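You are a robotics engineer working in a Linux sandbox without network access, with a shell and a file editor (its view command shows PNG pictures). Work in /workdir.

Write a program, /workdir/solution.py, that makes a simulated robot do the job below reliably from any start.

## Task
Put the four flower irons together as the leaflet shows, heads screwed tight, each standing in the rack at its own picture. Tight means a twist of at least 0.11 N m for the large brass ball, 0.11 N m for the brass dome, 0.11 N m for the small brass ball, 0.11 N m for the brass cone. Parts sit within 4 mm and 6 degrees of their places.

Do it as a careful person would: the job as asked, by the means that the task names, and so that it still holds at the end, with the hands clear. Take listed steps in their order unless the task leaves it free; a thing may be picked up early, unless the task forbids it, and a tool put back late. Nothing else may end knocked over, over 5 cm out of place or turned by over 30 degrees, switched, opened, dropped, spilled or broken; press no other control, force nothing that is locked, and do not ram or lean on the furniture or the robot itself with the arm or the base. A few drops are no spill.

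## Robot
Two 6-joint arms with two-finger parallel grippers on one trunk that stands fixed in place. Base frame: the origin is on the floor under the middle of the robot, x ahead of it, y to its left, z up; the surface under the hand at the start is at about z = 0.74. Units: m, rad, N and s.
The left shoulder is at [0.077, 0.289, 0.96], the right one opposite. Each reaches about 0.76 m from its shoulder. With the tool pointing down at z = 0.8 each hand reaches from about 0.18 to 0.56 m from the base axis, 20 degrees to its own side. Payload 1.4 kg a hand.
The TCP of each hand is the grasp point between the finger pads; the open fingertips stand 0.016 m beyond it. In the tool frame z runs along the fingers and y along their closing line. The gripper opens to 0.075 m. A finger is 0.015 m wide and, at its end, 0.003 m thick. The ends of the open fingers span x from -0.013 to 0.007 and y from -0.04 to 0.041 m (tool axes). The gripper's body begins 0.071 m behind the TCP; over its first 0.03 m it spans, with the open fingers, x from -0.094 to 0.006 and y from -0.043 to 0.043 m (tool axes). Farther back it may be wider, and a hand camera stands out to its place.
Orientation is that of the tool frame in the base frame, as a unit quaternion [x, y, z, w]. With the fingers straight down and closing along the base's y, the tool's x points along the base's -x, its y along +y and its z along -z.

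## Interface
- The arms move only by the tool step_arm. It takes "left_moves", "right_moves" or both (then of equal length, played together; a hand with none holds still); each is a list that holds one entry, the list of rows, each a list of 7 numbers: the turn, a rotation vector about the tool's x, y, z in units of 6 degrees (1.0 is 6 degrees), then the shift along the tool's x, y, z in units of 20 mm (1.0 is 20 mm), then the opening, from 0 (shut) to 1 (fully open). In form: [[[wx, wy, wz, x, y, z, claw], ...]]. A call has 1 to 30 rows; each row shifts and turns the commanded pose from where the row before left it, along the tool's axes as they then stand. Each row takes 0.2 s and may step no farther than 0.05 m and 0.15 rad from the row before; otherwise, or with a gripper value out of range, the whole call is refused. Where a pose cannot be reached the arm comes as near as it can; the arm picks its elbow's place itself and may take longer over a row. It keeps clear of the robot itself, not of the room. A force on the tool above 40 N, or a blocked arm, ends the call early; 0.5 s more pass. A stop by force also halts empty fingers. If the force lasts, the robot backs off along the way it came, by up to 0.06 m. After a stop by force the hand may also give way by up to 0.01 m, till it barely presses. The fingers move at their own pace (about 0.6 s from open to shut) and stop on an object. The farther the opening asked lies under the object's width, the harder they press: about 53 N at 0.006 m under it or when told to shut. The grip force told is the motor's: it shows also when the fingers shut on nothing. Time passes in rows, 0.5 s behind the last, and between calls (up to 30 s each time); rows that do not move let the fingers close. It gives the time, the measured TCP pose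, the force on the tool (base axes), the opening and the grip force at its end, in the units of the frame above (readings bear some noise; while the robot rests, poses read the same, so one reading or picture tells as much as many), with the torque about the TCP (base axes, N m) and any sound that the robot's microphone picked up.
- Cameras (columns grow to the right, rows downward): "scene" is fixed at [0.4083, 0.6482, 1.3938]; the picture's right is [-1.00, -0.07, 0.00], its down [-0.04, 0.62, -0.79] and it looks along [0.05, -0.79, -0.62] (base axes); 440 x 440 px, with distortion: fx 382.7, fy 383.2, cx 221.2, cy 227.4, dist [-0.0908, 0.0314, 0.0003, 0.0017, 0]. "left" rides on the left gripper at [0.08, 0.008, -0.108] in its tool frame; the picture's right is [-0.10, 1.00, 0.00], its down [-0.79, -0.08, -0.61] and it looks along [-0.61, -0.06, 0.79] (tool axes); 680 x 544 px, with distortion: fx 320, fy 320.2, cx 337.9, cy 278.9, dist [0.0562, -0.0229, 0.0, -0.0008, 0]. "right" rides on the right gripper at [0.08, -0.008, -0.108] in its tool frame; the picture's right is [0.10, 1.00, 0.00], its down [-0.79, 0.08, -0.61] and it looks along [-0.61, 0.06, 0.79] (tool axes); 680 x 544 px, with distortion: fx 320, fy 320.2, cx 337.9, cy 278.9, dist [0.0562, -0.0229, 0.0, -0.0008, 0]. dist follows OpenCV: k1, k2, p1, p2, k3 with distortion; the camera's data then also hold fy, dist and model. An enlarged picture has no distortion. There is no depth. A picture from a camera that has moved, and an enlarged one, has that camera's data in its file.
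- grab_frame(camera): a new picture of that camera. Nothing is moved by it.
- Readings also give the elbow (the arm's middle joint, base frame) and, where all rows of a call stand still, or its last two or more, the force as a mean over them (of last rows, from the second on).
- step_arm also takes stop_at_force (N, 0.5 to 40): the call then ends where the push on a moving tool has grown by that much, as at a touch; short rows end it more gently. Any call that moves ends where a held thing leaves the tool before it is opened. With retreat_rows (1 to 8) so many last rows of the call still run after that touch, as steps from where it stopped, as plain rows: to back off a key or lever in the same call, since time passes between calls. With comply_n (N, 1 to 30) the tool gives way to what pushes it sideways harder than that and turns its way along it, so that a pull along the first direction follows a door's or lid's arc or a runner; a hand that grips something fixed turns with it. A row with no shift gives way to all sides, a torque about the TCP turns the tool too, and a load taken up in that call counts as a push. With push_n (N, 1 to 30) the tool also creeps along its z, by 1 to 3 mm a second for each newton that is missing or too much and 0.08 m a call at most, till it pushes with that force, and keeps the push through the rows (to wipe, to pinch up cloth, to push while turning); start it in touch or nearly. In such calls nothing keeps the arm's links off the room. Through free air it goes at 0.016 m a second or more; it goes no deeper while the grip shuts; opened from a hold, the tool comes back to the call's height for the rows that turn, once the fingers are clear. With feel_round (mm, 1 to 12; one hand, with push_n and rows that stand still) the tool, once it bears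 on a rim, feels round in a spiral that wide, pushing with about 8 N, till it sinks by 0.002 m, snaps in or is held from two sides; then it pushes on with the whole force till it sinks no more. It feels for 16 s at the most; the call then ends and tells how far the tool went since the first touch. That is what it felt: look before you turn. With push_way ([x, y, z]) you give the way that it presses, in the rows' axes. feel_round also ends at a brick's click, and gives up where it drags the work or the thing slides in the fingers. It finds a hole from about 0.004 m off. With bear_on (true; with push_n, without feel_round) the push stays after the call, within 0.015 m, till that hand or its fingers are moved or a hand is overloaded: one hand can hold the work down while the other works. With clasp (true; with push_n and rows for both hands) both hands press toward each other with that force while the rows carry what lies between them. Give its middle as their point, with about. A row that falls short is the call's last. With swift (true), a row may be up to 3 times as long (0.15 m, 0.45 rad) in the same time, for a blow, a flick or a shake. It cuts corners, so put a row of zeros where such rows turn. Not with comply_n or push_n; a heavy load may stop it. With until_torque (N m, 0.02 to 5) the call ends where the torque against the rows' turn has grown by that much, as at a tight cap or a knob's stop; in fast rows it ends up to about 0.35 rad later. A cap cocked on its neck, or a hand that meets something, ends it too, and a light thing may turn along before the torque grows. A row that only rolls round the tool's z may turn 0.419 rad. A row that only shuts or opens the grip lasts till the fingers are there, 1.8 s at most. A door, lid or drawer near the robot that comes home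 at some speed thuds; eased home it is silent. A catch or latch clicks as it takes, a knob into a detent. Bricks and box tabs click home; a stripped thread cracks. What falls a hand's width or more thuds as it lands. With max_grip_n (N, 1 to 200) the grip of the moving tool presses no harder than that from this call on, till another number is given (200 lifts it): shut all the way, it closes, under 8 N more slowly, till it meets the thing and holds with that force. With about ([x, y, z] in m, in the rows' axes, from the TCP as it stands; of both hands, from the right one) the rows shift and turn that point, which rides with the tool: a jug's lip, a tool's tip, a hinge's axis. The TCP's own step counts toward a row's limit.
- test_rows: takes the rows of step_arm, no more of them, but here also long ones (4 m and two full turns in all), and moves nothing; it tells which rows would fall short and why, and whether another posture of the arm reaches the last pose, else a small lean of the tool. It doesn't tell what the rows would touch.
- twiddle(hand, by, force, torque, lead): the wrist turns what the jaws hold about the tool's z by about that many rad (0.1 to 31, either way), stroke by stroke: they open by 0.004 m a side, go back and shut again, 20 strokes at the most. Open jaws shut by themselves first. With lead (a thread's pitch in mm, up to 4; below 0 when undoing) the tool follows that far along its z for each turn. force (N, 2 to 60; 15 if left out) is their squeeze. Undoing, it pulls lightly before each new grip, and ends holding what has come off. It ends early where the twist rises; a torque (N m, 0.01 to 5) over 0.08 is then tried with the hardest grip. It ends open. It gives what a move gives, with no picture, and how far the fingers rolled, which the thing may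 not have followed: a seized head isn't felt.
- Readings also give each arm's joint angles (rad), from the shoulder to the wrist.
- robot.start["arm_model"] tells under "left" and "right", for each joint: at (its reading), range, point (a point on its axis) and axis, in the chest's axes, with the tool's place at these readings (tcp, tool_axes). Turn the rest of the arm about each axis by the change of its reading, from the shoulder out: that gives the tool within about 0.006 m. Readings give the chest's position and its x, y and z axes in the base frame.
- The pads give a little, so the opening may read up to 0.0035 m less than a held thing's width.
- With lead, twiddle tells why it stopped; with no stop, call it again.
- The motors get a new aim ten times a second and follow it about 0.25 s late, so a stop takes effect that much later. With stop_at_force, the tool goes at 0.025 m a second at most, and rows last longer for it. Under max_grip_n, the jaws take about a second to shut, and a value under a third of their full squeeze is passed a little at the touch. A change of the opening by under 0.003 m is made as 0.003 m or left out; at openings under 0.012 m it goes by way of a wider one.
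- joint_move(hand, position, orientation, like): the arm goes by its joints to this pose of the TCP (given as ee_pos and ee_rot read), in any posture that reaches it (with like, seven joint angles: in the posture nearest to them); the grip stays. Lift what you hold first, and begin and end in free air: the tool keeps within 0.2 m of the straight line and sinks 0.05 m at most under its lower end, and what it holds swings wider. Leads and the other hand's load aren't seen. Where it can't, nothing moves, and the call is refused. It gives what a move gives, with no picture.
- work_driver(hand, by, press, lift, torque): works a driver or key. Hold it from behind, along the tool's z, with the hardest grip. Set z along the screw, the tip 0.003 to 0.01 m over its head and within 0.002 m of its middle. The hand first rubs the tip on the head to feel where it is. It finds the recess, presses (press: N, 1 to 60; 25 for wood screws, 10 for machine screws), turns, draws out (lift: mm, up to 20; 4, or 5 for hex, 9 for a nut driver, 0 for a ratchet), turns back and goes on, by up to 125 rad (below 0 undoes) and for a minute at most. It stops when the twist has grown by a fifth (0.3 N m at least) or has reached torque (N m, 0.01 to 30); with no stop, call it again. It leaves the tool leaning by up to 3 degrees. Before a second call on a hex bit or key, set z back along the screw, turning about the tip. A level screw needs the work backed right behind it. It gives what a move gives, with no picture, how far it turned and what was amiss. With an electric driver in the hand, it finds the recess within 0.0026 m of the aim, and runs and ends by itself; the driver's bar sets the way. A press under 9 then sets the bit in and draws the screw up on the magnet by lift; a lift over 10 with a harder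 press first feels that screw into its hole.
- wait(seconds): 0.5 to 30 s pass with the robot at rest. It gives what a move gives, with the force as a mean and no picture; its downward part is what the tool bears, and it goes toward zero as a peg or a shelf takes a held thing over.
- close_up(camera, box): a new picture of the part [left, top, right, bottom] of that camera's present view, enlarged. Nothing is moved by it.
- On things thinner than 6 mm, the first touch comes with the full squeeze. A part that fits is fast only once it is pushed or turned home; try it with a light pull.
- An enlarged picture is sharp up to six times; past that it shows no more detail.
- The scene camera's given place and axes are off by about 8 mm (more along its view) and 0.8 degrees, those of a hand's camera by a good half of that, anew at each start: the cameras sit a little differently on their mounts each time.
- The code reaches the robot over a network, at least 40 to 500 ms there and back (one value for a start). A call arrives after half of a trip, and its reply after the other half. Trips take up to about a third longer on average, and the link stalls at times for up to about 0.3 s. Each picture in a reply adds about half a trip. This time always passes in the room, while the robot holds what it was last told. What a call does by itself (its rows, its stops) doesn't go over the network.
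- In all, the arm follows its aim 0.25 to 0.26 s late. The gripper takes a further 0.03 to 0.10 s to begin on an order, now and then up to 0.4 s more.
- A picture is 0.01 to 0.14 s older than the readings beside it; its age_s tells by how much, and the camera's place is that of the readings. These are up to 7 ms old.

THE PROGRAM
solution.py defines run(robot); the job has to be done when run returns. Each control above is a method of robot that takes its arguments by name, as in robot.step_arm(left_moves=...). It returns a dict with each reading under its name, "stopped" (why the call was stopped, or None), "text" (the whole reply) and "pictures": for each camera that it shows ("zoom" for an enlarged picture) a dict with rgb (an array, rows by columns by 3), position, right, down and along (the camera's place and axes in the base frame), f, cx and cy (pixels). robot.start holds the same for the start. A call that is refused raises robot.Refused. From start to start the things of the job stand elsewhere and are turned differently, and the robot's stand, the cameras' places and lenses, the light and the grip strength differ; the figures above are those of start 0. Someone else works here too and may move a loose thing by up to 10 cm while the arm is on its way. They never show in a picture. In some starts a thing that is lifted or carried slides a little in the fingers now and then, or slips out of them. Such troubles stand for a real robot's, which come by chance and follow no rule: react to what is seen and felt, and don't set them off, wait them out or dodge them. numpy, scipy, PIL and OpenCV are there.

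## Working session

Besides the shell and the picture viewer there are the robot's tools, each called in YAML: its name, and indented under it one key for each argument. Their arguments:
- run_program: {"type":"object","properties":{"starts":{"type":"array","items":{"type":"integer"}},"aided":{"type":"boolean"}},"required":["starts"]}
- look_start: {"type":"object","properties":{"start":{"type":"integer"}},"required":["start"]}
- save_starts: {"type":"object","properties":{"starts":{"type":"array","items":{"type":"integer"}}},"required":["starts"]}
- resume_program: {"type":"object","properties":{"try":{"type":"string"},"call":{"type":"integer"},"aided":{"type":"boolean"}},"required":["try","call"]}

Start 0 reads:
time_s: 0.0
left_ee_pos: [0.3139, 0.1174, 0.9723]
left_ee_rot: [-0.001, 1.0, 0.002, 0.001]
left_force: [0.0, 0.1, -1.5]
left_torque: [0.02, -0.01, -0.01]
left_grip_width: 0.075
left_gripper_force: 0.1
left_joint angles: [0.552, 0.298, 0.0, 1.511, 1.333, 1.574, 0.553]
left_elbow: [0.143, 0.249, 1.212]
right_ee_pos: [0.3429, -0.1966, 0.9723]
right_ee_rot: [0.0, 1.0, 0.003, 0.0]
right_force: [-0.5, -0.4, -0.2]
right_torque: [0.04, 0.02, 0.0]
right_grip_width: 0.075
right_gripper_force: 0.1
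right_joint angles: [0.304, 0.269, 0.0, 1.55, 1.321, 1.566, 0.304]
right_elbow: [0.1462, -0.273, 1.2141]
chest position: [0.0, 0.0, 0.96]
chest axes: [[1.0, 0.0, 0.0], [0.0, 1.0, 0.0], [0.0, 0.0, 1.0]]
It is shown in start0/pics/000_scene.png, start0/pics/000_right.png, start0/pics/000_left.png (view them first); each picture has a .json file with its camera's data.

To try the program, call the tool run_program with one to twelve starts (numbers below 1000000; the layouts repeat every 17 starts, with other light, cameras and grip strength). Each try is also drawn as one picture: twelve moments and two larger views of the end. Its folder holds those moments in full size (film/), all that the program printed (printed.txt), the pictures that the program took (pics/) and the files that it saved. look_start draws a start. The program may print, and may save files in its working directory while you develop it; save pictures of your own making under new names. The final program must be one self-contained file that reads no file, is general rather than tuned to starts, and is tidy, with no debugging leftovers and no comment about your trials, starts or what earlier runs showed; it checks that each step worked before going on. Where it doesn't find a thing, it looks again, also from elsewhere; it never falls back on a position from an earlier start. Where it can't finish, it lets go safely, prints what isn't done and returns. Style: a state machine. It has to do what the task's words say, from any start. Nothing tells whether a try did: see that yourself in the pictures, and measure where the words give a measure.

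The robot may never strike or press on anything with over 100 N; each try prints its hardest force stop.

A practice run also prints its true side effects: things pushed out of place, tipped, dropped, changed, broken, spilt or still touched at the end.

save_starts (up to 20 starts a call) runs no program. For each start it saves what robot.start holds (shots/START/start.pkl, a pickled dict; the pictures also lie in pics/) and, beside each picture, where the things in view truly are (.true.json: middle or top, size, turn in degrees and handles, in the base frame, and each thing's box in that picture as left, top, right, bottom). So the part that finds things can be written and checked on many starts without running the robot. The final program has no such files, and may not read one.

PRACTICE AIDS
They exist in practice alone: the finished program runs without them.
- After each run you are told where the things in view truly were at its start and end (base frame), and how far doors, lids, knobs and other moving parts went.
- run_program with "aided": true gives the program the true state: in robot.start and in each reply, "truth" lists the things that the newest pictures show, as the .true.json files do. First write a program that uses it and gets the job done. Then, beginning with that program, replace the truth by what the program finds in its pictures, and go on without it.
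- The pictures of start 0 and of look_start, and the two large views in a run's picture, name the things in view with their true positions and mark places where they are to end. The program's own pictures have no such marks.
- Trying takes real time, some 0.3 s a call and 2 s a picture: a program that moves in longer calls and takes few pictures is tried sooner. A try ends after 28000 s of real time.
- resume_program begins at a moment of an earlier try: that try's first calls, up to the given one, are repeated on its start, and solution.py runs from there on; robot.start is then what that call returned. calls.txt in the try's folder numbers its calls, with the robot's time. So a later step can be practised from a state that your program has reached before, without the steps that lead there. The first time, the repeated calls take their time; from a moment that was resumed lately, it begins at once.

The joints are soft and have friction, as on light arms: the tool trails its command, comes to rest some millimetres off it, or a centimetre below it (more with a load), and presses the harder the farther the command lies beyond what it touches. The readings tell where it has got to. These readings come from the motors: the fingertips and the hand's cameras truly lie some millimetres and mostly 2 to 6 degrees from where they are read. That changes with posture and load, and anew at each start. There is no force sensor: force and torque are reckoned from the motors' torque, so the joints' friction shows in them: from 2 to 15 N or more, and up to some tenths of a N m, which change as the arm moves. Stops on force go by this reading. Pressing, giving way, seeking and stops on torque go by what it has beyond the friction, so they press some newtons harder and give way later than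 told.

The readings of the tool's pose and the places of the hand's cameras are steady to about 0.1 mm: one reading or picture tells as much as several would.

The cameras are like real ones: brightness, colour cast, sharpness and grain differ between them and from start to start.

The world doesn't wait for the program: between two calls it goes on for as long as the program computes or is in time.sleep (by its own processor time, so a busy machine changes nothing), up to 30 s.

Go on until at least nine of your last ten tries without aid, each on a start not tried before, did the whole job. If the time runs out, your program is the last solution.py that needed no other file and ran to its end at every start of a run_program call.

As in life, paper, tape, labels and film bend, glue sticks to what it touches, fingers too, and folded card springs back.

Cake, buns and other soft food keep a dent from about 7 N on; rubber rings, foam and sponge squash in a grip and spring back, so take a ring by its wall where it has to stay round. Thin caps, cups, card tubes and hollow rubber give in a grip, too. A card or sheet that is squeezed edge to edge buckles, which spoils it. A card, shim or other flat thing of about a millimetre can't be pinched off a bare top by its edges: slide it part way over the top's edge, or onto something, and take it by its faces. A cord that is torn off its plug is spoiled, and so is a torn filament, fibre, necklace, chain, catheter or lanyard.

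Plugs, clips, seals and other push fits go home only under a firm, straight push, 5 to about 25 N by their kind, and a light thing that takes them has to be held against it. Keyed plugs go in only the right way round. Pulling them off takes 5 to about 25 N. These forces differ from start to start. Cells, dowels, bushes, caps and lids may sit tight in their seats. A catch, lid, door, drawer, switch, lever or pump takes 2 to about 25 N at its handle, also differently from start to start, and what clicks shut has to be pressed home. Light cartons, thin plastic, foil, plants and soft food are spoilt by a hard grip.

```bash
cd /workdir; ls -laR . | head -50; cat start0/pics/*.json; nproc; free -g; python3 -V
```

```text
.:
total 16
drwxr-xr-x  4 agent agent 4096 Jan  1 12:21 .
drwxr-xr-x 22 root  root  4096 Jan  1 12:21 ..
drwxr-xr-x  2 agent agent 4096 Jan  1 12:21 pics
drwxr-xr-x  3 agent agent 4096 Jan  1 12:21 start0

./pics:
total 8
drwxr-xr-x 2 agent agent 4096 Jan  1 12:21 .
drwxr-xr-x 4 agent agent 4096 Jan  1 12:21 ..

./start0:
total 12
drwxr-xr-x 3 agent agent 4096 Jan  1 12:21 .
drwxr-xr-x 4 agent agent 4096 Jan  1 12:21 ..
drwxr-xr-x 2 agent agent 4096 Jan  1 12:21 pics

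./start0/pics:
total 1320
drwxr-xr-x 2 agent agent   4096 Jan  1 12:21 .
drwxr-xr-x 3 agent agent   4096 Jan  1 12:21 ..
-rw-r--r-- 1 agent agent    271 Jan  1  1970 000_left.json
-rw-r--r-- 1 agent agent 463623 Jan  1  1970 000_left.png
-rw-r--r-- 1 agent agent    274 Jan  1  1970 000_right.json
-rw-r--r-- 1 agent agent 573266 Jan  1  1970 000_right.png
-rw-r--r-- 1 agent agent    277 Jan  1  1970 000_scene.json
-rw-r--r-- 1 agent agent 286989 Jan  1  1970 000_scene.png
{"position": [0.233, 0.1242, 1.0797], "right": [0.0962, 0.9954, 0.005], "down": [0.7869, -0.0792, 0.612], "along": [0.6096, -0.055, -0.7908], "f": 320.0, "cx": 337.9, "cy": 278.9, "fy": 320.2, "dist": [0.0562, -0.0229, 0.0, -0.0008, 0], "model": "radial", "age_s": 0.021}{"position": [0.2629, -0.2043, 1.0803], "right": [-0.0976, 0.9952, 0.0066], "down": [0.7875, 0.0731, 0.612], "along": [0.6086, 0.0649, -0.7908], "f": 320.0, "cx": 337.9, "cy": 278.9, "fy": 320.2, "dist": [0.0562, -0.0229, 0.0, -0.0008, 0], "model": "radial", "age_s": 0.017}{"position": [0.4083, 0.6482, 1.3938], "right": [-0.9979, -0.0654, 0.0], "down": [-0.0403, 0.6153, -0.7873], "along": [0.0515, -0.7856, -0.6166], "f": 382.7, "cx": 221.2, "cy": 227.4, "fy": 383.2, "dist": [-0.0908, 0.0314, 0.0003, 0.0017, 0], "model": "radial", "age_s": 0.034}2
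               total        used        free      shared  buff/cache   available
Mem:               3           0           3           0           0           3
Swap:              0           0           0
Python 3.13.15
```

View /workdir/start0/pics/000_scene.png

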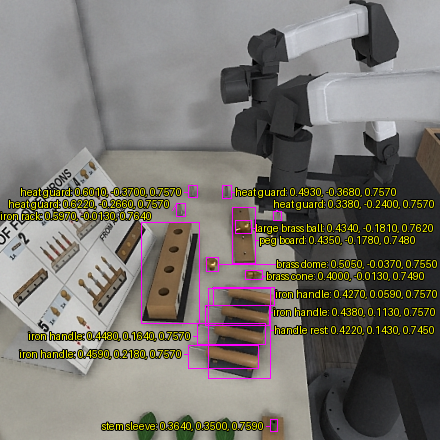

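View /workdir/start0/pics/000_right.png

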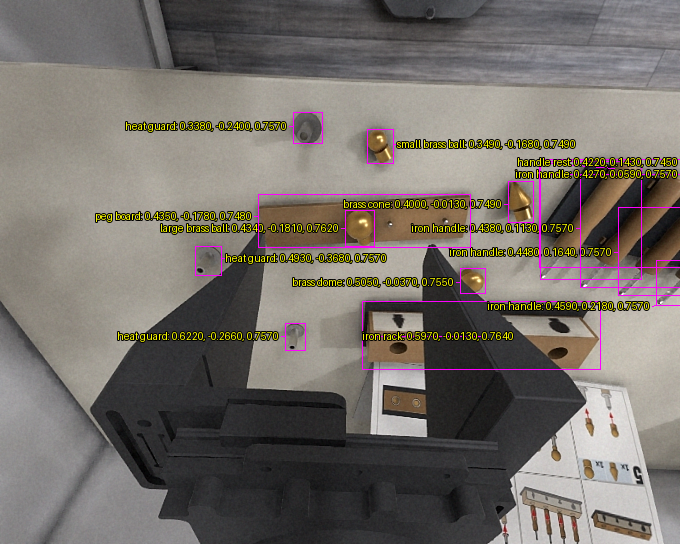

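View /workdir/start0/pics/000_left.png

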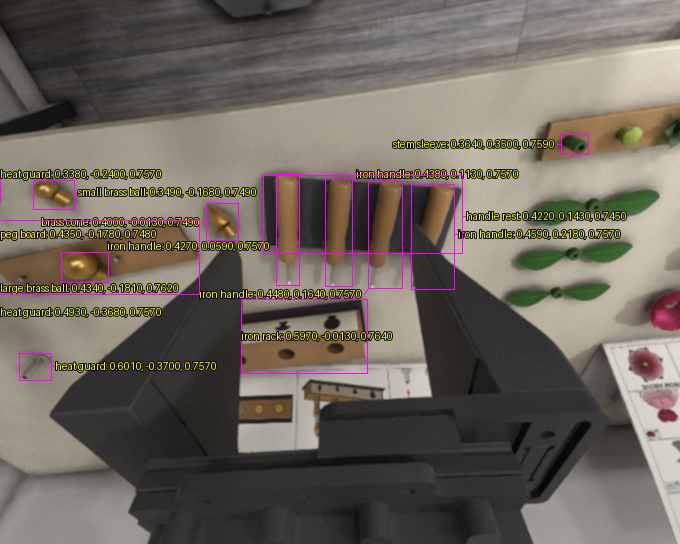

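save_starts:
  starts: [0,1,2,3,4,5,6,7,8,9,10,11,12,13,14,15,16]

```text
shots/0: start.pkl, pics/000_scene.true.json, pics/000_right.true.json, pics/000_left.true.json
shots/1: start.pkl, pics/000_scene.true.json, pics/000_right.true.json, pics/000_left.true.json
shots/2: start.pkl, pics/000_scene.true.json, pics/000_right.true.json, pics/000_left.true.json
shots/3: start.pkl, pics/000_scene.true.json, pics/000_right.true.json, pics/000_left.true.json
shots/4: start.pkl, pics/000_scene.true.json, pics/000_right.true.json, pics/000_left.true.json
shots/5: start.pkl, pics/000_scene.true.json, pics/000_right.true.json, pics/000_left.true.json
shots/6: start.pkl, pics/000_scene.true.json, pics/000_right.true.json, pics/000_left.true.json
shots/7: start.pkl, pics/000_scene.true.json, pics/000_right.true.json, pics/000_left.true.json
shots/8: start.pkl, pics/000_scene.true.json, pics/000_right.true.json, pics/000_left.true.json
shots/9: start.pkl, pics/000_scene.true.json, pics/000_right.true.json, pics/000_left.true.json
shots/10: start.pkl, pics/000_scene.true.json, pics/000_right.true.json, pics/000_left.true.json
shots/11: start.pkl, pics/000_scene.true.json, pics/000_right.true.json, pics/000_left.true.json
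shots/12: start.pkl, pics/000_scene.true.json, pics/000_right.true.json, pics/000_left.true.json
shots/13: start.pkl, pics/000_scene.true.json, pics/000_right.true.json, pics/000_left.true.json
shots/14: start.pkl, pics/000_scene.true.json, pics/000_right.true.json, pics/000_left.true.json
shots/15: start.pkl, pics/000_scene.true.json, pics/000_right.true.json, pics/000_left.true.json
shots/16: start.pkl, pics/000_scene.true.json, pics/000_right.true.json, pics/000_left.true.json
```

```bash
cd /workdir; ls; ls shots shots/0 shots/0/pics; cat shots/0/pics/*scene.true.json; pip list 2>/dev/null
```

```text
pics
shots
start0
shots:
0
1
10
11
12
13
14
15
16
2
3
4
5
6
7
8
9

shots/0:
pics
start.pkl

shots/0/pics:
000_left.json
000_left.png
000_left.true.json
000_right.json
000_right.png
000_right.true.json
000_scene.json
000_scene.png
000_scene.true.json
{"time_s": 0.0, "things": [{"name": "iron rack", "centre": [0.597, -0.013, 0.764], "size": [0.3, 0.09, 0.048], "yaw": -89.0, "tilt": 0, "foot_top_z": [0.74, 0.788], "box": [141, 222, 199, 323]}, {"name": "iron handle", "centre": [0.459, 0.218, 0.757], "size": [0.023, 0.023, 0.139], "yaw": -102.0, "tilt": 90, "foot_top_z": [0.744, 0.77], "box": [188, 345, 258, 368]}, {"name": "heat guard", "centre": [0.338, -0.24, 0.757], "size": [0.028, 0.028, 0.034], "yaw": 10.0, "tilt": 0, "foot_top_z": [0.74, 0.774], "box": [273, 211, 281, 220]}, {"name": "iron handle", "centre": [0.448, 0.164, 0.757], "size": [0.023, 0.023, 0.139], "yaw": -102.0, "tilt": 90, "foot_top_z": [0.744, 0.77], "box": [197, 323, 265, 344]}, {"name": "heat guard", "centre": [0.622, -0.266, 0.757], "size": [0.028, 0.028, 0.034], "yaw": -33.0, "tilt": 0, "foot_top_z": [0.74, 0.774], "box": [176, 203, 185, 216]}, {"name": "iron handle", "centre": [0.438, 0.113, 0.757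], "size": [0.023, 0.023, 0.139], "yaw": -102.0, "tilt": 90, "foot_top_z": [0.744, 0.77], "box": [205, 305, 269, 325]}, {"name": "heat guard", "centre": [0.601, -0.37, 0.757], "size": [0.028, 0.028, 0.034], "yaw": 88.0, "tilt": 0, "foot_top_z": [0.74, 0.774], "box": [188, 185, 197, 197]}, {"name": "iron handle", "centre": [0.427, 0.059, 0.757], "size": [0.023, 0.023, 0.139], "yaw": -102.0, "tilt": 90, "foot_top_z": [0.744, 0.77], "box": [213, 287, 274, 305]}, {"name": "heat guard", "centre": [0.493, -0.368, 0.757], "size": [0.028, 0.028, 0.034], "yaw": 124.0, "tilt": 0, "foot_top_z": [0.74, 0.774], "box": [222, 185, 231, 198]}, {"name": "large brass ball", "centre": [0.434, -0.181, 0.762], "size": [0.032, 0.032, 0.042], "yaw": 20.0, "tilt": 73, "foot_top_z": [0.74, 0.783], "box": [235, 220, 251, 233]}, {"name": "brass dome", "centre": [0.505, -0.037, 0.755], "size": [0.03, 0.03, 0.03], "yaw": 98.0, "tilt": 0, "foot_top_z": [0.74, 0.769], "box": [206, 257, 218, 271]}, {"name": "small brass ball", "centre": [0.349, -0.168, 0.749], "size": [0.019, 0.019, 0.03], "yaw": 114.0, "tilt": 85, "foot_top_z": [0.735, 0.763]}, {"name": "brass cone", "centre": [0.4, -0.013, 0.749], "size": [0.021, 0.021, 0.043], "yaw": -152.0, "tilt": 110, "foot_top_z": [0.732, 0.766], "box": [245, 270, 262, 279]}, {"name": "peg board", "centre": [0.435, -0.178, 0.748], "size": [0.235, 0.05, 0.016], "yaw": -84.0, "tilt": 0, "foot_top_z": [0.74, 0.756], "box": [232, 207, 255, 263]}, {"name": "handle rest", "centre": [0.422, 0.143, 0.745], "size": [0.215, 0.085, 0.01], "yaw": -102.0, "tilt": 0, "foot_top_z": [0.74, 0.75], "box": [208, 288, 270, 378]}, {"name": "stem sleeve", "centre": [0.364, 0.35, 0.759], "size": [0.011, 0.011, 0.022], "yaw": -90.0, "tilt": 0, "foot_top_z": [0.748, 0.77], "box": [270,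 419, 277, 431]}]}
```

```bash
cd /workdir; cat > show_truth.py <<'E'
import json,glob,sys
for s in range(17):
    th={}
    for c in ['scene','left','right']:
        for t in json.load(open(f'shots/{s}/pics/000_{c}.true.json'))['things']:
            th[(t['name'],tuple(t['centre']))]=t
    print('---',s)
    for k in sorted(th):
        t=th[k]
        print('  ',t['name'],t['centre'],t['size'],t['yaw'],t['tilt'],t['foot_top_z'], {k:v for k,v in t.items() if k not in('name','centre','size','yaw','tilt','foot_top_z','box')})
E
python3 show_truth.py; python3 -c "
import pickle
d=pickle.load(open('shots/0/start.pkl','rb'))
for k,v in d.items():
    if k!='pictures': print(k,v)
print({k:list(v) for k,v in d['pictures'].items()})
import cv2,scipy,numpy;print(cv2.__version__,scipy.__version__,numpy.__version__)
"
```

```text
--- 0
   brass cone [0.4, -0.013, 0.749] [0.021, 0.021, 0.043] -152.0 110 [0.732, 0.766] {}
   brass dome [0.505, -0.037, 0.755] [0.03, 0.03, 0.03] 98.0 0 [0.74, 0.769] {}
   handle rest [0.422, 0.143, 0.745] [0.215, 0.085, 0.01] -102.0 0 [0.74, 0.75] {}
   heat guard [0.338, -0.24, 0.757] [0.028, 0.028, 0.034] 10.0 0 [0.74, 0.774] {}
   heat guard [0.493, -0.368, 0.757] [0.028, 0.028, 0.034] 124.0 0 [0.74, 0.774] {}
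   heat guard [0.601, -0.37, 0.757] [0.028, 0.028, 0.034] 88.0 0 [0.74, 0.774] {}
   heat guard [0.622, -0.266, 0.757] [0.028, 0.028, 0.034] -33.0 0 [0.74, 0.774] {}
   iron handle [0.427, 0.059, 0.757] [0.023, 0.023, 0.139] -102.0 90 [0.744, 0.77] {}
   iron handle [0.438, 0.113, 0.757] [0.023, 0.023, 0.139] -102.0 90 [0.744, 0.77] {}
   iron handle [0.448, 0.164, 0.757] [0.023, 0.023, 0.139] -102.0 90 [0.744, 0.77] {}
   iron handle [0.459, 0.218, 0.757] [0.023, 0.023, 0.139] -102.0 90 [0.744, 0.77] {}
   iron rack [0.597, -0.013, 0.764] [0.3, 0.09, 0.048] -89.0 0 [0.74, 0.788] {}
   large brass ball [0.434, -0.181, 0.762] [0.032, 0.032, 0.042] 20.0 73 [0.74, 0.783] {}
   peg board [0.435, -0.178, 0.748] [0.235, 0.05, 0.016] -84.0 0 [0.74, 0.756] {}
   small brass ball [0.349, -0.168, 0.749] [0.019, 0.019, 0.03] 114.0 85 [0.735, 0.763] {}
   stem sleeve [0.364, 0.35, 0.759] [0.011, 0.011, 0.022] -90.0 0 [0.748, 0.77] {}
--- 1
   brass cone [0.375, 0.012, 0.749] [0.021, 0.021, 0.043] 8.0 110 [0.732, 0.766] {}
   brass dome [0.471, -0.131, 0.755] [0.03, 0.03, 0.03] -108.0 0 [0.74, 0.769] {}
   handle rest [0.263, 0.147, 0.745] [0.215, 0.085, 0.01] -53.0 0 [0.74, 0.75] {}
   heat guard [0.423, 0.083, 0.757] [0.028, 0.028, 0.034] -153.0 0 [0.74, 0.774] {}
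   heat guard [0.459, 0.023, 0.757] [0.028, 0.028, 0.034] -116.0 0 [0.74, 0.774] {}
   heat guard [0.607, -0.074, 0.757] [0.028, 0.028, 0.034] 16.0 0 [0.74, 0.774] {}
   heat guard [0.705, -0.127, 0.757] [0.028, 0.028, 0.034] 109.0 0 [0.74, 0.774] {}
   iron handle [0.231, 0.224, 0.757] [0.023, 0.023, 0.139] -53.0 90 [0.744, 0.77] {}
   iron handle [0.264, 0.18, 0.757] [0.023, 0.023, 0.139] -53.0 90 [0.744, 0.77] {}
   iron handle [0.295, 0.139, 0.757] [0.023, 0.023, 0.139] -53.0 90 [0.744, 0.77] {}
   iron handle [0.329, 0.095, 0.757] [0.023, 0.023, 0.139] -53.0 90 [0.744, 0.77] {}
   iron rack [0.507, 0.149, 0.764] [0.3, 0.09, 0.048] -48.0 0 [0.74, 0.788] {}
   large brass ball [0.558, -0.229, 0.754] [0.032, 0.032, 0.042] 51.0 73 [0.732, 0.775] {}
   leaf sprig [0.144, 0.363, 0.746] [0.14, 0.032, 0.012] -45.0 0 [0.74, 0.752] {}
   leaf sprig [0.191, 0.41, 0.746] [0.14, 0.032, 0.012] -45.0 0 [0.74, 0.752] {}
   small brass ball [0.601, -0.323, 0.749] [0.019, 0.019, 0.03] -92.0 86 [0.737, 0.761] {}
--- 2
   brass cone [0.455, -0.004, 0.749] [0.021, 0.021, 0.043] -17.0 110 [0.732, 0.766] {}
   brass dome [0.529, -0.44, 0.755] [0.03, 0.03, 0.03] -28.0 0 [0.74, 0.769] {}
   handle rest [0.42, 0.14, 0.745] [0.215, 0.085, 0.01] -96.0 0 [0.74, 0.75] {}
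   heat guard [0.321, 0.048, 0.757] [0.028, 0.028, 0.034] -167.0 0 [0.74, 0.774] {}
   heat guard [0.328, -0.191, 0.757] [0.028, 0.028, 0.034] -119.0 0 [0.74, 0.774] {}
   heat guard [0.378, -0.043, 0.757] [0.028, 0.028, 0.034] 42.0 0 [0.74, 0.774] {}
   heat guard [0.564, -0.283, 0.757] [0.028, 0.028, 0.034] -65.0 0 [0.74, 0.774] {}
   iron handle [0.433, 0.057, 0.757] [0.023, 0.023, 0.139] -96.0 90 [0.744, 0.77] {}
   iron handle [0.438, 0.112, 0.757] [0.023, 0.023, 0.139] -96.0 90 [0.744, 0.77] {}
   iron handle [0.443, 0.164, 0.757] [0.023, 0.023, 0.139] -96.0 90 [0.744, 0.77] {}
   iron handle [0.449, 0.218, 0.757] [0.023, 0.023, 0.139] -96.0 90 [0.744, 0.77] {}
   iron rack [0.6, -0.061, 0.764] [0.3, 0.09, 0.048] -99.0 0 [0.74, 0.788] {}
   large brass ball [0.383, -0.11, 0.754] [0.032, 0.032, 0.042] 135.0 72 [0.727, 0.78] {}
   peg board [0.468, -0.21, 0.748] [0.235, 0.05, 0.016] -90.0 0 [0.74, 0.756] {}
   small brass ball [0.37, -0.217, 0.749] [0.019, 0.019, 0.03] -160.0 85 [0.735, 0.763] {}
   stem sleeve [0.364, 0.35, 0.759] [0.011, 0.011, 0.022] -90.0 0 [0.748, 0.77] {}
--- 3
   brass cone [0.294, -0.04, 0.749] [0.021, 0.021, 0.043] 43.0 110 [0.732, 0.766] {}
   brass dome [0.318, -0.283, 0.755] [0.03, 0.03, 0.03] -65.0 0 [0.74, 0.769] {}
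   handle rest [0.376, 0.193, 0.745] [0.215, 0.085, 0.01] -76.0 0 [0.74, 0.75] {}
   heat guard [0.267, 0.128, 0.757] [0.028, 0.028, 0.034] -63.0 0 [0.74, 0.774] {}
   heat guard [0.308, -0.354, 0.757] [0.028, 0.028, 0.034] -25.0 0 [0.74, 0.774] {}
   heat guard [0.411, 0.02, 0.757] [0.028, 0.028, 0.034] -171.0 0 [0.74, 0.774] {}
   heat guard [0.548, -0.217, 0.757] [0.028, 0.028, 0.034] 147.0 0 [0.74, 0.774] {}
   iron handle [0.377, 0.276, 0.757] [0.023, 0.023, 0.139] -76.0 90 [0.744, 0.77] {}
   iron handle [0.39, 0.223, 0.757] [0.023, 0.023, 0.139] -76.0 90 [0.744, 0.77] {}
   iron handle [0.403, 0.173, 0.757] [0.023, 0.023, 0.139] -76.0 90 [0.744, 0.77] {}
   iron handle [0.416, 0.119, 0.757] [0.023, 0.023, 0.139] -76.0 90 [0.744, 0.77] {}
   iron rack [0.563, -0.016, 0.764] [0.3, 0.09, 0.048] -86.0 0 [0.74, 0.788] {}
   large brass ball [0.471, -0.07, 0.754] [0.032, 0.032, 0.042] 70.0 72 [0.727, 0.78] {}
   peg board [0.418, -0.16, 0.748] [0.235, 0.05, 0.016] -90.0 0 [0.74, 0.756] {}
   small brass ball [0.282, -0.177, 0.749] [0.019, 0.019, 0.03] -158.0 86 [0.737, 0.761] {}
   stem sleeve [0.314, 0.4, 0.759] [0.011, 0.011, 0.022] -90.0 0 [0.748, 0.77] {}
--- 4
   brass cone [0.572, -0.292, 0.749] [0.021, 0.021, 0.043] -57.0 110 [0.732, 0.766] {}
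   brass dome [0.488, -0.107, 0.754] [0.03, 0.03, 0.03] -41.0 161 [0.733, 0.775] {}
   handle rest [0.358, 0.23, 0.745] [0.215, 0.085, 0.01] -90.0 0 [0.74, 0.75] {}
   heat guard [0.276, 0.232, 0.757] [0.028, 0.028, 0.034] 79.0 0 [0.74, 0.774] {}
   heat guard [0.295, -0.28, 0.757] [0.028, 0.028, 0.034] 15.0 0 [0.74, 0.774] {}
   heat guard [0.34, -0.104, 0.757] [0.028, 0.028, 0.034] -177.0 0 [0.74, 0.774] {}
   heat guard [0.481, 0.16, 0.757] [0.028, 0.028, 0.034] 179.0 0 [0.74, 0.774] {}
   iron handle [0.379, 0.149, 0.757] [0.023, 0.023, 0.139] -90.0 90 [0.744, 0.77] {}
   iron handle [0.379, 0.204, 0.757] [0.023, 0.023, 0.139] -90.0 90 [0.744, 0.77] {}
   iron handle [0.379, 0.256, 0.757] [0.023, 0.023, 0.139] -90.0 90 [0.744, 0.77] {}
   iron handle [0.379, 0.311, 0.757] [0.023, 0.023, 0.139] -90.0 90 [0.744, 0.77] {}
   iron rack [0.561, 0.019, 0.764] [0.3, 0.09, 0.048] -89.0 0 [0.74, 0.788] {}
   large brass ball [0.528, 0.243, 0.754] [0.032, 0.032, 0.042] -31.0 73 [0.732, 0.775] {}
   peg board [0.418, -0.11, 0.748] [0.235, 0.05, 0.016] -90.0 0 [0.74, 0.756] {}
   small brass ball [0.421, 0.035, 0.749] [0.019, 0.019, 0.03] -95.0 85 [0.735, 0.763] {}
   stem sleeve [0.314, 0.45, 0.759] [0.011, 0.011, 0.022] -90.0 0 [0.748, 0.77] {}
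--- 5
   brass cone [0.586, -0.216, 0.749] [0.021, 0.021, 0.043] 179.0 110 [0.732, 0.766] {}
   brass dome [0.299, -0.096, 0.755] [0.03, 0.03, 0.03] 32.0 0 [0.74, 0.769] {}
   handle rest [0.358, 0.18, 0.745] [0.215, 0.085, 0.01] -90.0 0 [0.74, 0.75] {}
   heat guard [0.264, -0.038, 0.757] [0.028, 0.028, 0.034] 162.0 0 [0.74, 0.774] {}
   heat guard [0.306, -0.152, 0.757] [0.028, 0.028, 0.034] -71.0 0 [0.74, 0.774] {}
   heat guard [0.322, -0.009, 0.757] [0.028, 0.028, 0.034] -101.0 0 [0.74, 0.774] {}
   heat guard [0.328, -0.265, 0.757] [0.028, 0.028, 0.034] 95.0 0 [0.74, 0.774] {}
   iron handle [0.379, 0.099, 0.757] [0.023, 0.023, 0.139] -90.0 90 [0.744, 0.77] {}
   iron handle [0.379, 0.154, 0.757] [0.023, 0.023, 0.139] -90.0 90 [0.744, 0.77] {}
   iron handle [0.379, 0.206, 0.757] [0.023, 0.023, 0.139] -90.0 90 [0.744, 0.77] {}
   iron handle [0.379, 0.261, 0.757] [0.023, 0.023, 0.139] -90.0 90 [0.744, 0.77] {}
   iron rack [0.546, 0.019, 0.764] [0.3, 0.09, 0.048] -96.0 0 [0.74, 0.788] {}
   large brass ball [0.393, 0.008, 0.754] [0.032, 0.032, 0.042] -175.0 73 [0.732, 0.775] {}
   peg board [0.409, -0.163, 0.748] [0.235, 0.05, 0.016] -94.0 0 [0.74, 0.756] {}
   small brass ball [0.41, -0.18, 0.757] [0.019, 0.019, 0.03] -146.0 86 [0.747, 0.768] {}
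   stem sleeve [0.314, 0.4, 0.759] [0.011, 0.011, 0.022] -90.0 0 [0.748, 0.77] {}
--- 6
   brass cone [0.307, -0.074, 0.749] [0.021, 0.021, 0.043] 140.0 110 [0.73, 0.767] {}
   brass dome [0.288, -0.372, 0.755] [0.03, 0.03, 0.03] 67.0 0 [0.74, 0.769] {}
   handle rest [0.29, 0.194, 0.745] [0.215, 0.085, 0.01] -78.0 0 [0.74, 0.75] {}
   heat guard [0.257, -0.153, 0.757] [0.028, 0.028, 0.034] 107.0 0 [0.74, 0.774] {}
   heat guard [0.279, -0.076, 0.757] [0.028, 0.028, 0.034] -115.0 0 [0.74, 0.774] {}
   heat guard [0.287, -0.274, 0.757] [0.028, 0.028, 0.034] 84.0 0 [0.74, 0.774] {}
   heat guard [0.4, -0.016, 0.757] [0.028, 0.028, 0.034] -3.0 0 [0.74, 0.774] {}
   iron handle [0.293, 0.278, 0.757] [0.023, 0.023, 0.139] -78.0 90 [0.744, 0.77] {}
   iron handle [0.305, 0.224, 0.757] [0.023, 0.023, 0.139] -78.0 90 [0.744, 0.77] {}
   iron handle [0.316, 0.173, 0.757] [0.023, 0.023, 0.139] -78.0 90 [0.744, 0.77] {}
   iron handle [0.328, 0.119, 0.757] [0.023, 0.023, 0.139] -78.0 90 [0.744, 0.77] {}
   iron rack [0.502, 0.065, 0.764] [0.3, 0.09, 0.048] 91.0 0 [0.74, 0.788] {}
   large brass ball [0.487, -0.13, 0.754] [0.032, 0.032, 0.042] -23.0 73 [0.73, 0.777] {}
   peg board [0.374, -0.21, 0.748] [0.235, 0.05, 0.016] -83.0 0 [0.74, 0.756] {}
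   small brass ball [0.229, -0.087, 0.749] [0.019, 0.019, 0.03] -160.0 85 [0.735, 0.763] {}
   stem sleeve [0.264, 0.4, 0.759] [0.011, 0.011, 0.022] -90.0 0 [0.748, 0.77] {}
--- 7
   brass cone [0.49, -0.121, 0.749] [0.021, 0.021, 0.043] -106.0 110 [0.732, 0.766] {}
   brass dome [0.393, -0.346, 0.755] [0.03, 0.03, 0.03] 83.0 0 [0.74, 0.769] {}
   flower heart [0.264, 0.45, 0.756] [0.016, 0.016, 0.016] -90.0 0 [0.748, 0.764] {}
   handle rest [0.301, 0.238, 0.745] [0.215, 0.085, 0.01] -86.0 0 [0.74, 0.75] {}
   heat guard [0.25, -0.168, 0.757] [0.028, 0.028, 0.034] 40.0 0 [0.74, 0.774] {}
   heat guard [0.442, -0.182, 0.757] [0.028, 0.028, 0.034] 84.0 0 [0.74, 0.774] {}
   heat guard [0.48, -0.037, 0.757] [0.028, 0.028, 0.034] -17.0 0 [0.74, 0.774] {}
   heat guard [0.55, -0.313, 0.757] [0.028, 0.028, 0.034] -10.0 0 [0.74, 0.774] {}
   iron handle [0.317, 0.32, 0.757] [0.023, 0.023, 0.139] -86.0 90 [0.744, 0.77] {}
   iron handle [0.321, 0.265, 0.757] [0.023, 0.023, 0.139] -86.0 90 [0.744, 0.77] {}
   iron handle [0.324, 0.213, 0.757] [0.023, 0.023, 0.139] -86.0 90 [0.744, 0.77] {}
   iron handle [0.328, 0.158, 0.757] [0.023, 0.023, 0.139] -86.0 90 [0.744, 0.77] {}
   iron rack [0.496, 0.168, 0.764] [0.3, 0.09, 0.048] 75.0 0 [0.74, 0.788] {}
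   large brass ball [0.557, -0.063, 0.754] [0.032, 0.032, 0.042] -173.0 73 [0.732, 0.775] {}
   small brass ball [0.286, -0.091, 0.749] [0.019, 0.019, 0.03] 97.0 85 [0.735, 0.763] {}
   stem sleeve [0.264, 0.4, 0.759] [0.011, 0.011, 0.022] -90.0 0 [0.748, 0.77] {}
--- 8
   brass cone [0.377, -0.265, 0.749] [0.021, 0.021, 0.043] 121.0 110 [0.732, 0.766] {}
   brass dome [0.362, -0.155, 0.755] [0.03, 0.03, 0.03] -145.0 0 [0.74, 0.769] {}
   calyx [0.364, 0.45, 0.754] [0.032, 0.032, 0.012] -90.0 0 [0.748, 0.76] {}
   flower heart [0.364, 0.4, 0.756] [0.016, 0.016, 0.016] -90.0 0 [0.748, 0.764] {}
   heat guard [0.382, 0.036, 0.757] [0.028, 0.028, 0.034] -134.0 0 [0.74, 0.774] {}
   heat guard [0.41, -0.387, 0.757] [0.028, 0.028, 0.034] -4.0 0 [0.74, 0.774] {}
   heat guard [0.459, -0.007, 0.757] [0.028, 0.028, 0.034] 133.0 0 [0.74, 0.774] {}
   heat guard [0.515, -0.038, 0.757] [0.028, 0.028, 0.034] 21.0 0 [0.74, 0.774] {}
   iron handle [0.446, 0.1, 0.757] [0.023, 0.023, 0.139] -95.0 90 [0.744, 0.77] {}
   iron handle [0.451, 0.154, 0.757] [0.023, 0.023, 0.139] -95.0 90 [0.744, 0.77] {}
   iron handle [0.456, 0.206, 0.757] [0.023, 0.023, 0.139] -95.0 90 [0.744, 0.77] {}
   iron handle [0.461, 0.261, 0.757] [0.023, 0.023, 0.139] -95.0 90 [0.744, 0.77] {}
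   iron rack [0.611, -0.019, 0.764] [0.3, 0.09, 0.048] -87.0 0 [0.74, 0.788] {}
   large brass ball [0.559, -0.233, 0.754] [0.032, 0.032, 0.042] 66.0 73 [0.732, 0.775] {}
   small brass ball [0.312, -0.09, 0.749] [0.019, 0.019, 0.03] -129.0 85 [0.735, 0.763] {}
   stem sleeve [0.364, 0.35, 0.759] [0.011, 0.011, 0.022] -90.0 0 [0.748, 0.77] {}
--- 9
   brass cone [0.338, -0.178, 0.749] [0.021, 0.021, 0.043] -85.0 110 [0.732, 0.766] {}
   brass dome [0.484, -0.353, 0.755] [0.03, 0.03, 0.03] -16.0 0 [0.74, 0.769] {}
   handle rest [0.364, 0.12, 0.745] [0.215, 0.085, 0.01] -121.0 0 [0.74, 0.75] {}
   heat guard [0.341, -0.344, 0.757] [0.028, 0.028, 0.034] -139.0 0 [0.74, 0.774] {}
   heat guard [0.355, -0.044, 0.757] [0.028, 0.028, 0.034] -84.0 0 [0.74, 0.774] {}
   heat guard [0.421, -0.063, 0.757] [0.028, 0.028, 0.034] 87.0 0 [0.74, 0.774] {}
   heat guard [0.476, -0.434, 0.757] [0.028, 0.028, 0.034] 118.0 0 [0.74, 0.774] {}
   iron handle [0.34, 0.04, 0.757] [0.023, 0.023, 0.139] -121.0 90 [0.744, 0.77] {}
   iron handle [0.369, 0.087, 0.757] [0.023, 0.023, 0.139] -121.0 90 [0.744, 0.77] {}
   iron handle [0.395, 0.131, 0.757] [0.023, 0.023, 0.139] -121.0 90 [0.744, 0.77] {}
   iron handle [0.424, 0.179, 0.757] [0.023, 0.023, 0.139] -121.0 90 [0.744, 0.77] {}
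   iron rack [0.54, -0.058, 0.764] [0.3, 0.09, 0.048] -83.0 0 [0.74, 0.788] {}
   large brass ball [0.346, -0.102, 0.754] [0.032, 0.032, 0.042] 156.0 72 [0.727, 0.78] {}
   peg board [0.418, -0.26, 0.748] [0.235, 0.05, 0.016] -90.0 0 [0.74, 0.756] {}
   small brass ball [0.252, -0.21, 0.748] [0.019, 0.019, 0.03] 93.0 79 [0.734, 0.763] {}
   stem sleeve [0.314, 0.3, 0.759] [0.011, 0.011, 0.022] -90.0 0 [0.748, 0.77] {}
--- 10
   brass cone [0.339, -0.113, 0.749] [0.021, 0.021, 0.043] 112.0 110 [0.732, 0.766] {}
   brass dome [0.544, -0.431, 0.755] [0.03, 0.03, 0.03] -133.0 0 [0.74, 0.769] {}
   handle rest [0.345, 0.131, 0.745] [0.215, 0.085, 0.01] -97.0 0 [0.74, 0.75] {}
   heat guard [0.284, -0.105, 0.757] [0.028, 0.028, 0.034] -171.0 0 [0.74, 0.774] {}
   heat guard [0.314, -0.41, 0.757] [0.028, 0.028, 0.034] 114.0 0 [0.74, 0.774] {}
   heat guard [0.411, -0.096, 0.757] [0.028, 0.028, 0.034] 143.0 0 [0.74, 0.774] {}
   heat guard [0.418, -0.433, 0.757] [0.028, 0.028, 0.034] -117.0 0 [0.74, 0.774] {}
   iron handle [0.355, 0.048, 0.757] [0.023, 0.023, 0.139] -97.0 90 [0.744, 0.77] {}
   iron handle [0.362, 0.102, 0.757] [0.023, 0.023, 0.139] -97.0 90 [0.744, 0.77] {}
   iron handle [0.369, 0.154, 0.757] [0.023, 0.023, 0.139] -97.0 90 [0.744, 0.77] {}
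   iron handle [0.376, 0.209, 0.757] [0.023, 0.023, 0.139] -97.0 90 [0.744, 0.77] {}
   iron rack [0.55, -0.058, 0.764] [0.3, 0.09, 0.048] -96.0 0 [0.74, 0.788] {}
   large brass ball [0.591, -0.327, 0.754] [0.032, 0.032, 0.042] 5.0 72 [0.727, 0.78] {}
   peg board [0.418, -0.26, 0.748] [0.235, 0.05, 0.016] -90.0 0 [0.74, 0.756] {}
   small brass ball [0.329, -0.358, 0.749] [0.019, 0.019, 0.03] -111.0 85 [0.735, 0.763] {}
   stem sleeve [0.314, 0.3, 0.759] [0.011, 0.011, 0.022] -90.0 0 [0.748, 0.77] {}
--- 11
   brass cone [0.508, -0.234, 0.749] [0.021, 0.021, 0.043] -147.0 110 [0.732, 0.766] {}
   brass dome [0.588, -0.299, 0.755] [0.03, 0.03, 0.03] 108.0 0 [0.74, 0.769] {}
   handle rest [0.353, 0.255, 0.745] [0.215, 0.085, 0.01] -90.0 0 [0.74, 0.75] {}
   heat guard [0.251, -0.014, 0.757] [0.028, 0.028, 0.034] -73.0 0 [0.74, 0.774] {}
   heat guard [0.298, 0.091, 0.757] [0.028, 0.028, 0.034] 116.0 0 [0.74, 0.774] {}
   heat guard [0.462, 0.071, 0.757] [0.028, 0.028, 0.034] -179.0 0 [0.74, 0.774] {}
   heat guard [0.488, -0.162, 0.757] [0.028, 0.028, 0.034] -28.0 0 [0.74, 0.774] {}
   iron handle [0.373, 0.174, 0.757] [0.023, 0.023, 0.139] -90.0 90 [0.744, 0.77] {}
   iron handle [0.374, 0.229, 0.757] [0.023, 0.023, 0.139] -90.0 90 [0.744, 0.77] {}
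   iron handle [0.374, 0.281, 0.757] [0.023, 0.023, 0.139] -90.0 90 [0.744, 0.77] {}
   iron handle [0.374, 0.336, 0.757] [0.023, 0.023, 0.139] -90.0 90 [0.744, 0.77] {}
   iron rack [0.564, 0.031, 0.764] [0.3, 0.09, 0.048] -88.0 0 [0.74, 0.788] {}
   large brass ball [0.516, -0.352, 0.754] [0.032, 0.032, 0.042] -4.0 72 [0.727, 0.78] {}
   peg board [0.418, -0.11, 0.748] [0.235, 0.05, 0.016] -90.0 0 [0.74, 0.756] {}
   small brass ball [0.453, 0.119, 0.749] [0.019, 0.019, 0.03] -99.0 85 [0.735, 0.763] {}
--- 12
   brass cone [0.483, -0.214, 0.758] [0.021, 0.021, 0.043] -104.0 90 [0.746, 0.77] {}
   brass dome [0.319, -0.018, 0.755] [0.03, 0.03, 0.03] 73.0 0 [0.74, 0.769] {}
   handle rest [0.378, 0.148, 0.745] [0.215, 0.085, 0.01] -93.0 0 [0.74, 0.75] {}
   heat guard [0.382, -0.17, 0.757] [0.028, 0.028, 0.034] 0.0 0 [0.74, 0.774] {}
   heat guard [0.388, -0.446, 0.757] [0.028, 0.028, 0.034] 40.0 0 [0.74, 0.774] {}
   heat guard [0.402, -0.241, 0.757] [0.028, 0.028, 0.034] 133.0 0 [0.74, 0.774] {}
   heat guard [0.48, -0.081, 0.757] [0.028, 0.028, 0.034] -106.0 0 [0.74, 0.774] {}
   iron handle [0.394, 0.065, 0.757] [0.023, 0.023, 0.139] -93.0 90 [0.744, 0.77] {}
   iron handle [0.397, 0.12, 0.757] [0.023, 0.023, 0.139] -93.0 90 [0.744, 0.77] {}
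   iron handle [0.4, 0.172, 0.757] [0.023, 0.023, 0.139] -93.0 90 [0.744, 0.77] {}
   iron handle [0.403, 0.227, 0.757] [0.023, 0.023, 0.139] -93.0 90 [0.744, 0.77] {}
   iron rack [0.58, -0.155, 0.764] [0.3, 0.09, 0.048] -90.0 0 [0.74, 0.788] {}
   large brass ball [0.374, -0.016, 0.754] [0.032, 0.032, 0.042] -136.0 72 [0.727, 0.78] {}
   peg board [0.467, -0.236, 0.748] [0.235, 0.05, 0.016] -89.0 0 [0.74, 0.756] {}
   small brass ball [0.522, 0.071, 0.749] [0.019, 0.019, 0.03] -159.0 85 [0.735, 0.763] {}
   stem sleeve [0.364, 0.35, 0.759] [0.011, 0.011, 0.022] -90.0 0 [0.748, 0.77] {}
--- 13
   brass cone [0.39, -0.168, 0.749] [0.021, 0.021, 0.043] 147.0 110 [0.732, 0.766] {}
   brass dome [0.636, -0.303, 0.755] [0.03, 0.03, 0.03] -110.0 0 [0.74, 0.769] {}
   handle rest [0.429, 0.175, 0.745] [0.215, 0.085, 0.01] -91.0 0 [0.74, 0.75] {}
   heat guard [0.379, -0.288, 0.757] [0.028, 0.028, 0.034] 7.0 0 [0.74, 0.774] {}
   heat guard [0.399, -0.361, 0.757] [0.028, 0.028, 0.034] 144.0 0 [0.74, 0.774] {}
   heat guard [0.409, -0.235, 0.757] [0.028, 0.028, 0.034] 93.0 0 [0.74, 0.774] {}
   heat guard [0.424, -0.001, 0.757] [0.028, 0.028, 0.034] 164.0 0 [0.74, 0.774] {}
   iron handle [0.448, 0.093, 0.757] [0.023, 0.023, 0.139] -91.0 90 [0.744, 0.77] {}
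   iron handle [0.45, 0.148, 0.757] [0.023, 0.023, 0.139] -91.0 90 [0.744, 0.77] {}
   iron handle [0.451, 0.2, 0.757] [0.023, 0.023, 0.139] -91.0 90 [0.744, 0.77] {}
   iron handle [0.452, 0.255, 0.757] [0.023, 0.023, 0.139] -91.0 90 [0.744, 0.77] {}
   iron rack [0.6, -0.061, 0.764] [0.3, 0.09, 0.048] -87.0 0 [0.74, 0.788] {}
   large brass ball [0.494, -0.03, 0.754] [0.032, 0.032, 0.042] -165.0 72 [0.727, 0.78] {}
   peg board [0.468, -0.21, 0.748] [0.235, 0.05, 0.016] -90.0 0 [0.74, 0.756] {}
   small brass ball [0.321, 0.014, 0.749] [0.019, 0.019, 0.03] 173.0 85 [0.735, 0.763] {}
   stem sleeve [0.364, 0.35, 0.759] [0.011, 0.011, 0.022] -90.0 0 [0.748, 0.77] {}
--- 14
   brass cone [0.611, -0.303, 0.749] [0.021, 0.021, 0.043] -75.0 110 [0.732, 0.766] {}
   brass dome [0.278, -0.266, 0.755] [0.03, 0.03, 0.03] 69.0 0 [0.74, 0.769] {}
   handle rest [0.362, 0.146, 0.745] [0.215, 0.085, 0.01] -94.0 0 [0.74, 0.75] {}
   heat guard [0.317, -0.173, 0.757] [0.028, 0.028, 0.034] 113.0 0 [0.74, 0.774] {}
   heat guard [0.365, -0.439, 0.757] [0.028, 0.028, 0.034] -91.0 0 [0.74, 0.774] {}
   heat guard [0.44, -0.076, 0.757] [0.028, 0.028, 0.034] -144.0 0 [0.74, 0.774] {}
   heat guard [0.599, -0.362, 0.757] [0.028, 0.028, 0.034] -71.0 0 [0.74, 0.774] {}
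   iron handle [0.377, 0.064, 0.757] [0.023, 0.023, 0.139] -94.0 90 [0.744, 0.77] {}
   iron handle [0.381, 0.119, 0.757] [0.023, 0.023, 0.139] -94.0 90 [0.744, 0.77] {}
   iron handle [0.385, 0.171, 0.757] [0.023, 0.023, 0.139] -94.0 90 [0.744, 0.77] {}
   iron handle [0.389, 0.225, 0.757] [0.023, 0.023, 0.139] -94.0 90 [0.744, 0.77] {}
   iron rack [0.552, -0.066, 0.764] [0.3, 0.09, 0.048] 92.0 0 [0.74, 0.788] {}
   large brass ball [0.473, -0.422, 0.754] [0.032, 0.032, 0.042] 90.0 73 [0.732, 0.775] {}
   peg board [0.418, -0.26, 0.748] [0.235, 0.05, 0.016] -90.0 0 [0.74, 0.756] {}
   small brass ball [0.283, -0.034, 0.749] [0.019, 0.019, 0.03] -57.0 86 [0.739, 0.76] {}
   stem sleeve [0.314, 0.3, 0.759] [0.011, 0.011, 0.022] -90.0 0 [0.748, 0.77] {}
--- 15
   brass cone [0.373, -0.235, 0.749] [0.021, 0.021, 0.043] -98.0 110 [0.732, 0.766] {}
   brass dome [0.451, -0.278, 0.763] [0.03, 0.03, 0.03] 160.0 0 [0.748, 0.777] {}
   handle rest [0.429, 0.069, 0.745] [0.215, 0.085, 0.01] -87.0 0 [0.74, 0.75] {}
   heat guard [0.341, -0.172, 0.757] [0.028, 0.028, 0.034] 82.0 0 [0.74, 0.774] {}
   heat guard [0.389, -0.362, 0.757] [0.028, 0.028, 0.034] -4.0 0 [0.74, 0.774] {}
   heat guard [0.39, -0.299, 0.757] [0.028, 0.028, 0.034] -68.0 0 [0.74, 0.774] {}
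   heat guard [0.626, -0.377, 0.757] [0.028, 0.028, 0.034] 5.0 0 [0.74, 0.774] {}
   iron handle [0.446, 0.15, 0.757] [0.023, 0.023, 0.139] -87.0 90 [0.744, 0.77] {}
   iron handle [0.449, 0.096, 0.757] [0.023, 0.023, 0.139] -87.0 90 [0.744, 0.77] {}
   iron handle [0.452, 0.044, 0.757] [0.023, 0.023, 0.139] -87.0 90 [0.744, 0.77] {}
   iron handle [0.454, -0.011, 0.757] [0.023, 0.023, 0.139] -87.0 90 [0.744, 0.77] {}
   iron rack [0.599, -0.108, 0.764] [0.3, 0.09, 0.048] 92.0 0 [0.74, 0.788] {}
   large brass ball [0.396, -0.13, 0.754] [0.032, 0.032, 0.042] -109.0 73 [0.73, 0.777] {}
   peg board [0.46, -0.242, 0.748] [0.235, 0.05, 0.016] -88.0 0 [0.74, 0.756] {}
   small brass ball [0.454, -0.087, 0.749] [0.019, 0.019, 0.03] 116.0 84 [0.735, 0.763] {}
   stem sleeve [0.364, 0.3, 0.759] [0.011, 0.011, 0.022] -90.0 0 [0.748, 0.77] {}
--- 16
   brass cone [0.338, -0.159, 0.749] [0.021, 0.021, 0.043] -178.0 110 [0.732, 0.766] {}
   brass dome [0.527, -0.191, 0.755] [0.03, 0.03, 0.03] 36.0 0 [0.74, 0.769] {}
   handle rest [0.343, 0.218, 0.745] [0.215, 0.085, 0.01] -85.0 0 [0.74, 0.75] {}
   heat guard [0.302, -0.263, 0.757] [0.028, 0.028, 0.034] -39.0 0 [0.74, 0.774] {}
   heat guard [0.341, 0.028, 0.757] [0.028, 0.028, 0.034] -122.0 0 [0.74, 0.774] {}
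   heat guard [0.362, -0.048, 0.757] [0.028, 0.028, 0.034] -89.0 0 [0.74, 0.774] {}
   heat guard [0.377, -0.334, 0.757] [0.028, 0.028, 0.034] -176.0 0 [0.74, 0.774] {}
   iron handle [0.357, 0.301, 0.757] [0.023, 0.023, 0.139] -85.0 90 [0.744, 0.77] {}
   iron handle [0.362, 0.246, 0.757] [0.023, 0.023, 0.139] -85.0 90 [0.744, 0.77] {}
   iron handle [0.367, 0.194, 0.757] [0.023, 0.023, 0.139] -85.0 90 [0.744, 0.77] {}
   iron handle [0.372, 0.14, 0.757] [0.023, 0.023, 0.139] -85.0 90 [0.744, 0.77] {}
   iron rack [0.561, 0.003, 0.764] [0.3, 0.09, 0.048] -93.0 0 [0.74, 0.788] {}
   large brass ball [0.531, -0.312, 0.754] [0.032, 0.032, 0.042] 3.0 72 [0.727, 0.78] {}
   peg board [0.418, -0.16, 0.748] [0.235, 0.05, 0.016] -90.0 0 [0.74, 0.756] {}
   small brass ball [0.4, 0.021, 0.749] [0.019, 0.019, 0.03] -73.0 85 [0.735, 0.763] {}
   stem sleeve [0.314, 0.4, 0.759] [0.011, 0.011, 0.022] -90.0 0 [0.748, 0.77] {}
stopped None
text time_s: 0.0
left_ee_pos: [0.3139, 0.1174, 0.9723]
left_ee_rot: [-0.001, 1.0, 0.002, 0.001]
left_force: [0.0, 0.1, -1.5]
left_torque: [0.02, -0.01, -0.01]
left_grip_width: 0.075
left_gripper_force: 0.1
left_joint angles: [0.552, 0.298, 0.0, 1.511, 1.333, 1.574, 0.553]
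left_elbow: [0.143, 0.249, 1.212]
right_ee_pos: [0.3429, -0.1966, 0.9723]
right_ee_rot: [0.0, 1.0, 0.003, 0.0]
right_force: [-0.5, -0.4, -0.2]
right_torque: [0.04, 0.02, 0.0]
right_grip_width: 0.075
right_gripper_force: 0.1
right_joint angles: [0.304, 0.269, 0.0, 1.55, 1.321, 1.566, 0.304]
right_elbow: [0.1462, -0.273, 1.2141]
chest position: [0.0, 0.0, 0.96]
chest axes: [[1.0, 0.0, 0.0], [0.0, 1.0, 0.0], [0.0, 0.0, 1.0]]
time_s 0.0
left_ee_pos [0.3139, 0.1174, 0.9723]
left_ee_rot [-0.001, 1.0, 0.002, 0.001]
left_force [0.0, 0.1, -1.5]
left_torque [0.02, -0.01, -0.01]
left_grip_width 0.075
left_gripper_force 0.1
left_joint angles [0.552, 0.298, 0.0, 1.511, 1.333, 1.574, 0.553]
left_elbow [0.143, 0.249, 1.212]
right_ee_pos [0.3429, -0.1966, 0.9723]
right_ee_rot [0.0, 1.0, 0.003, 0.0]
right_force [-0.5, -0.4, -0.2]
right_torque [0.04, 0.02, 0.0]
right_grip_width 0.075
right_gripper_force 0.1
right_joint angles [0.304, 0.269, 0.0, 1.55, 1.321, 1.566, 0.304]
right_elbow [0.1462, -0.273, 1.2141]
chest position [0.0, 0.0, 0.96]
chest axes [[1.0, 0.0, 0.0], [0.0, 1.0, 0.0], [0.0, 0.0, 1.0]]
arm_model {'left': {'at': [0.55187, 0.29775, 0.0, 1.51198, 1.33291, 1.57481, 0.55309], 'range': [[-2.58309, 3.01942], [-1.53589, 2.05949], [0.0, 0.0], [0.03491, 3.05433], [-1.53589, 1.53589], [0.03491, 3.10669], [-2.05949, 2.05949]], 'point': [[0.06, 0.3, -0.0409], [0.077, 0.2895, 0.0], [0.077, 0.2895, 0.0], [0.143, 0.2489, 0.2524], [0.3578, 0.1167, 0.2527], [0.3914, 0.096, 0.1787], [0.3578, 0.1169, 0.1434]], 'axis': [[0.0, 0.0, -1.0], [0.5242, 0.8516, 0.0], [0.0, 0.0, 0.0], [0.5242, 0.8516, 0.0], [0.5242, 0.8516, 0.0], [0.8516, -0.5242, -0.001], [-0.0013, -0.0039, 1.0]], 'slides': [False, False, False, False, False, False, False], 'tcp': [0.3139, 0.1173, 0.0123], 'tool_axes': [[-1.0, -0.0012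, -0.0013], [-0.0012, 1.0, 0.0039], [0.0013, 0.0039, -1.0]]}, 'right': {'at': [0.30386, 0.2693, 0.0, 1.5495, 1.32104, 1.56573, 0.30421], 'range': [[-2.58309, 3.01942], [-1.53589, 2.05949], [0.0, 0.0], [0.03491, 3.05433], [-1.53589, 1.53589], [0.03491, 3.10669], [-2.05949, 2.05949]], 'point': [[0.06, -0.3, -0.0409], [0.0791, -0.294, 0.0], [0.0791, -0.294, 0.0], [0.1461, -0.273, 0.2545], [0.3868, -0.1975, 0.2525], [0.4246, -0.1856, 0.1786], [0.3869, -0.1973, 0.1432]], 'axis': [[0.0, 0.0, 1.0], [-0.2993, 0.9542, 0.0], [0.0, 0.0, 0.0], [-0.2993, 0.9542, 0.0], [-0.2993, 0.9542, 0.0], [-0.9542, -0.2993, -0.0018], [0.0002, 0.0054, -1.0]], 'slides': [False, False, False, False, False, False, False], 'tcp': [0.3429, -0.1966, 0.0122], 'tool_axes': [[-1.0, 0.0002, -0.0002], [0.0002, 1.0, 0.0054], [0.0002, 0.0054, -1.0]]}}
{'scene': ['position', 'right', 'down', 'along', 'f', 'cx', 'cy', 'fy', 'dist', 'model', 'age_s', 'rgb'], 'right': ['position', 'right', 'down', 'along', 'f', 'cx', 'cy', 'fy', 'dist', 'model', 'age_s', 'rgb'], 'left': ['position', 'right', 'down', 'along', 'f', 'cx', 'cy', 'fy', 'dist', 'model', 'age_s', 'rgb']}
4.12.0 1.16.1 2.3.5
```

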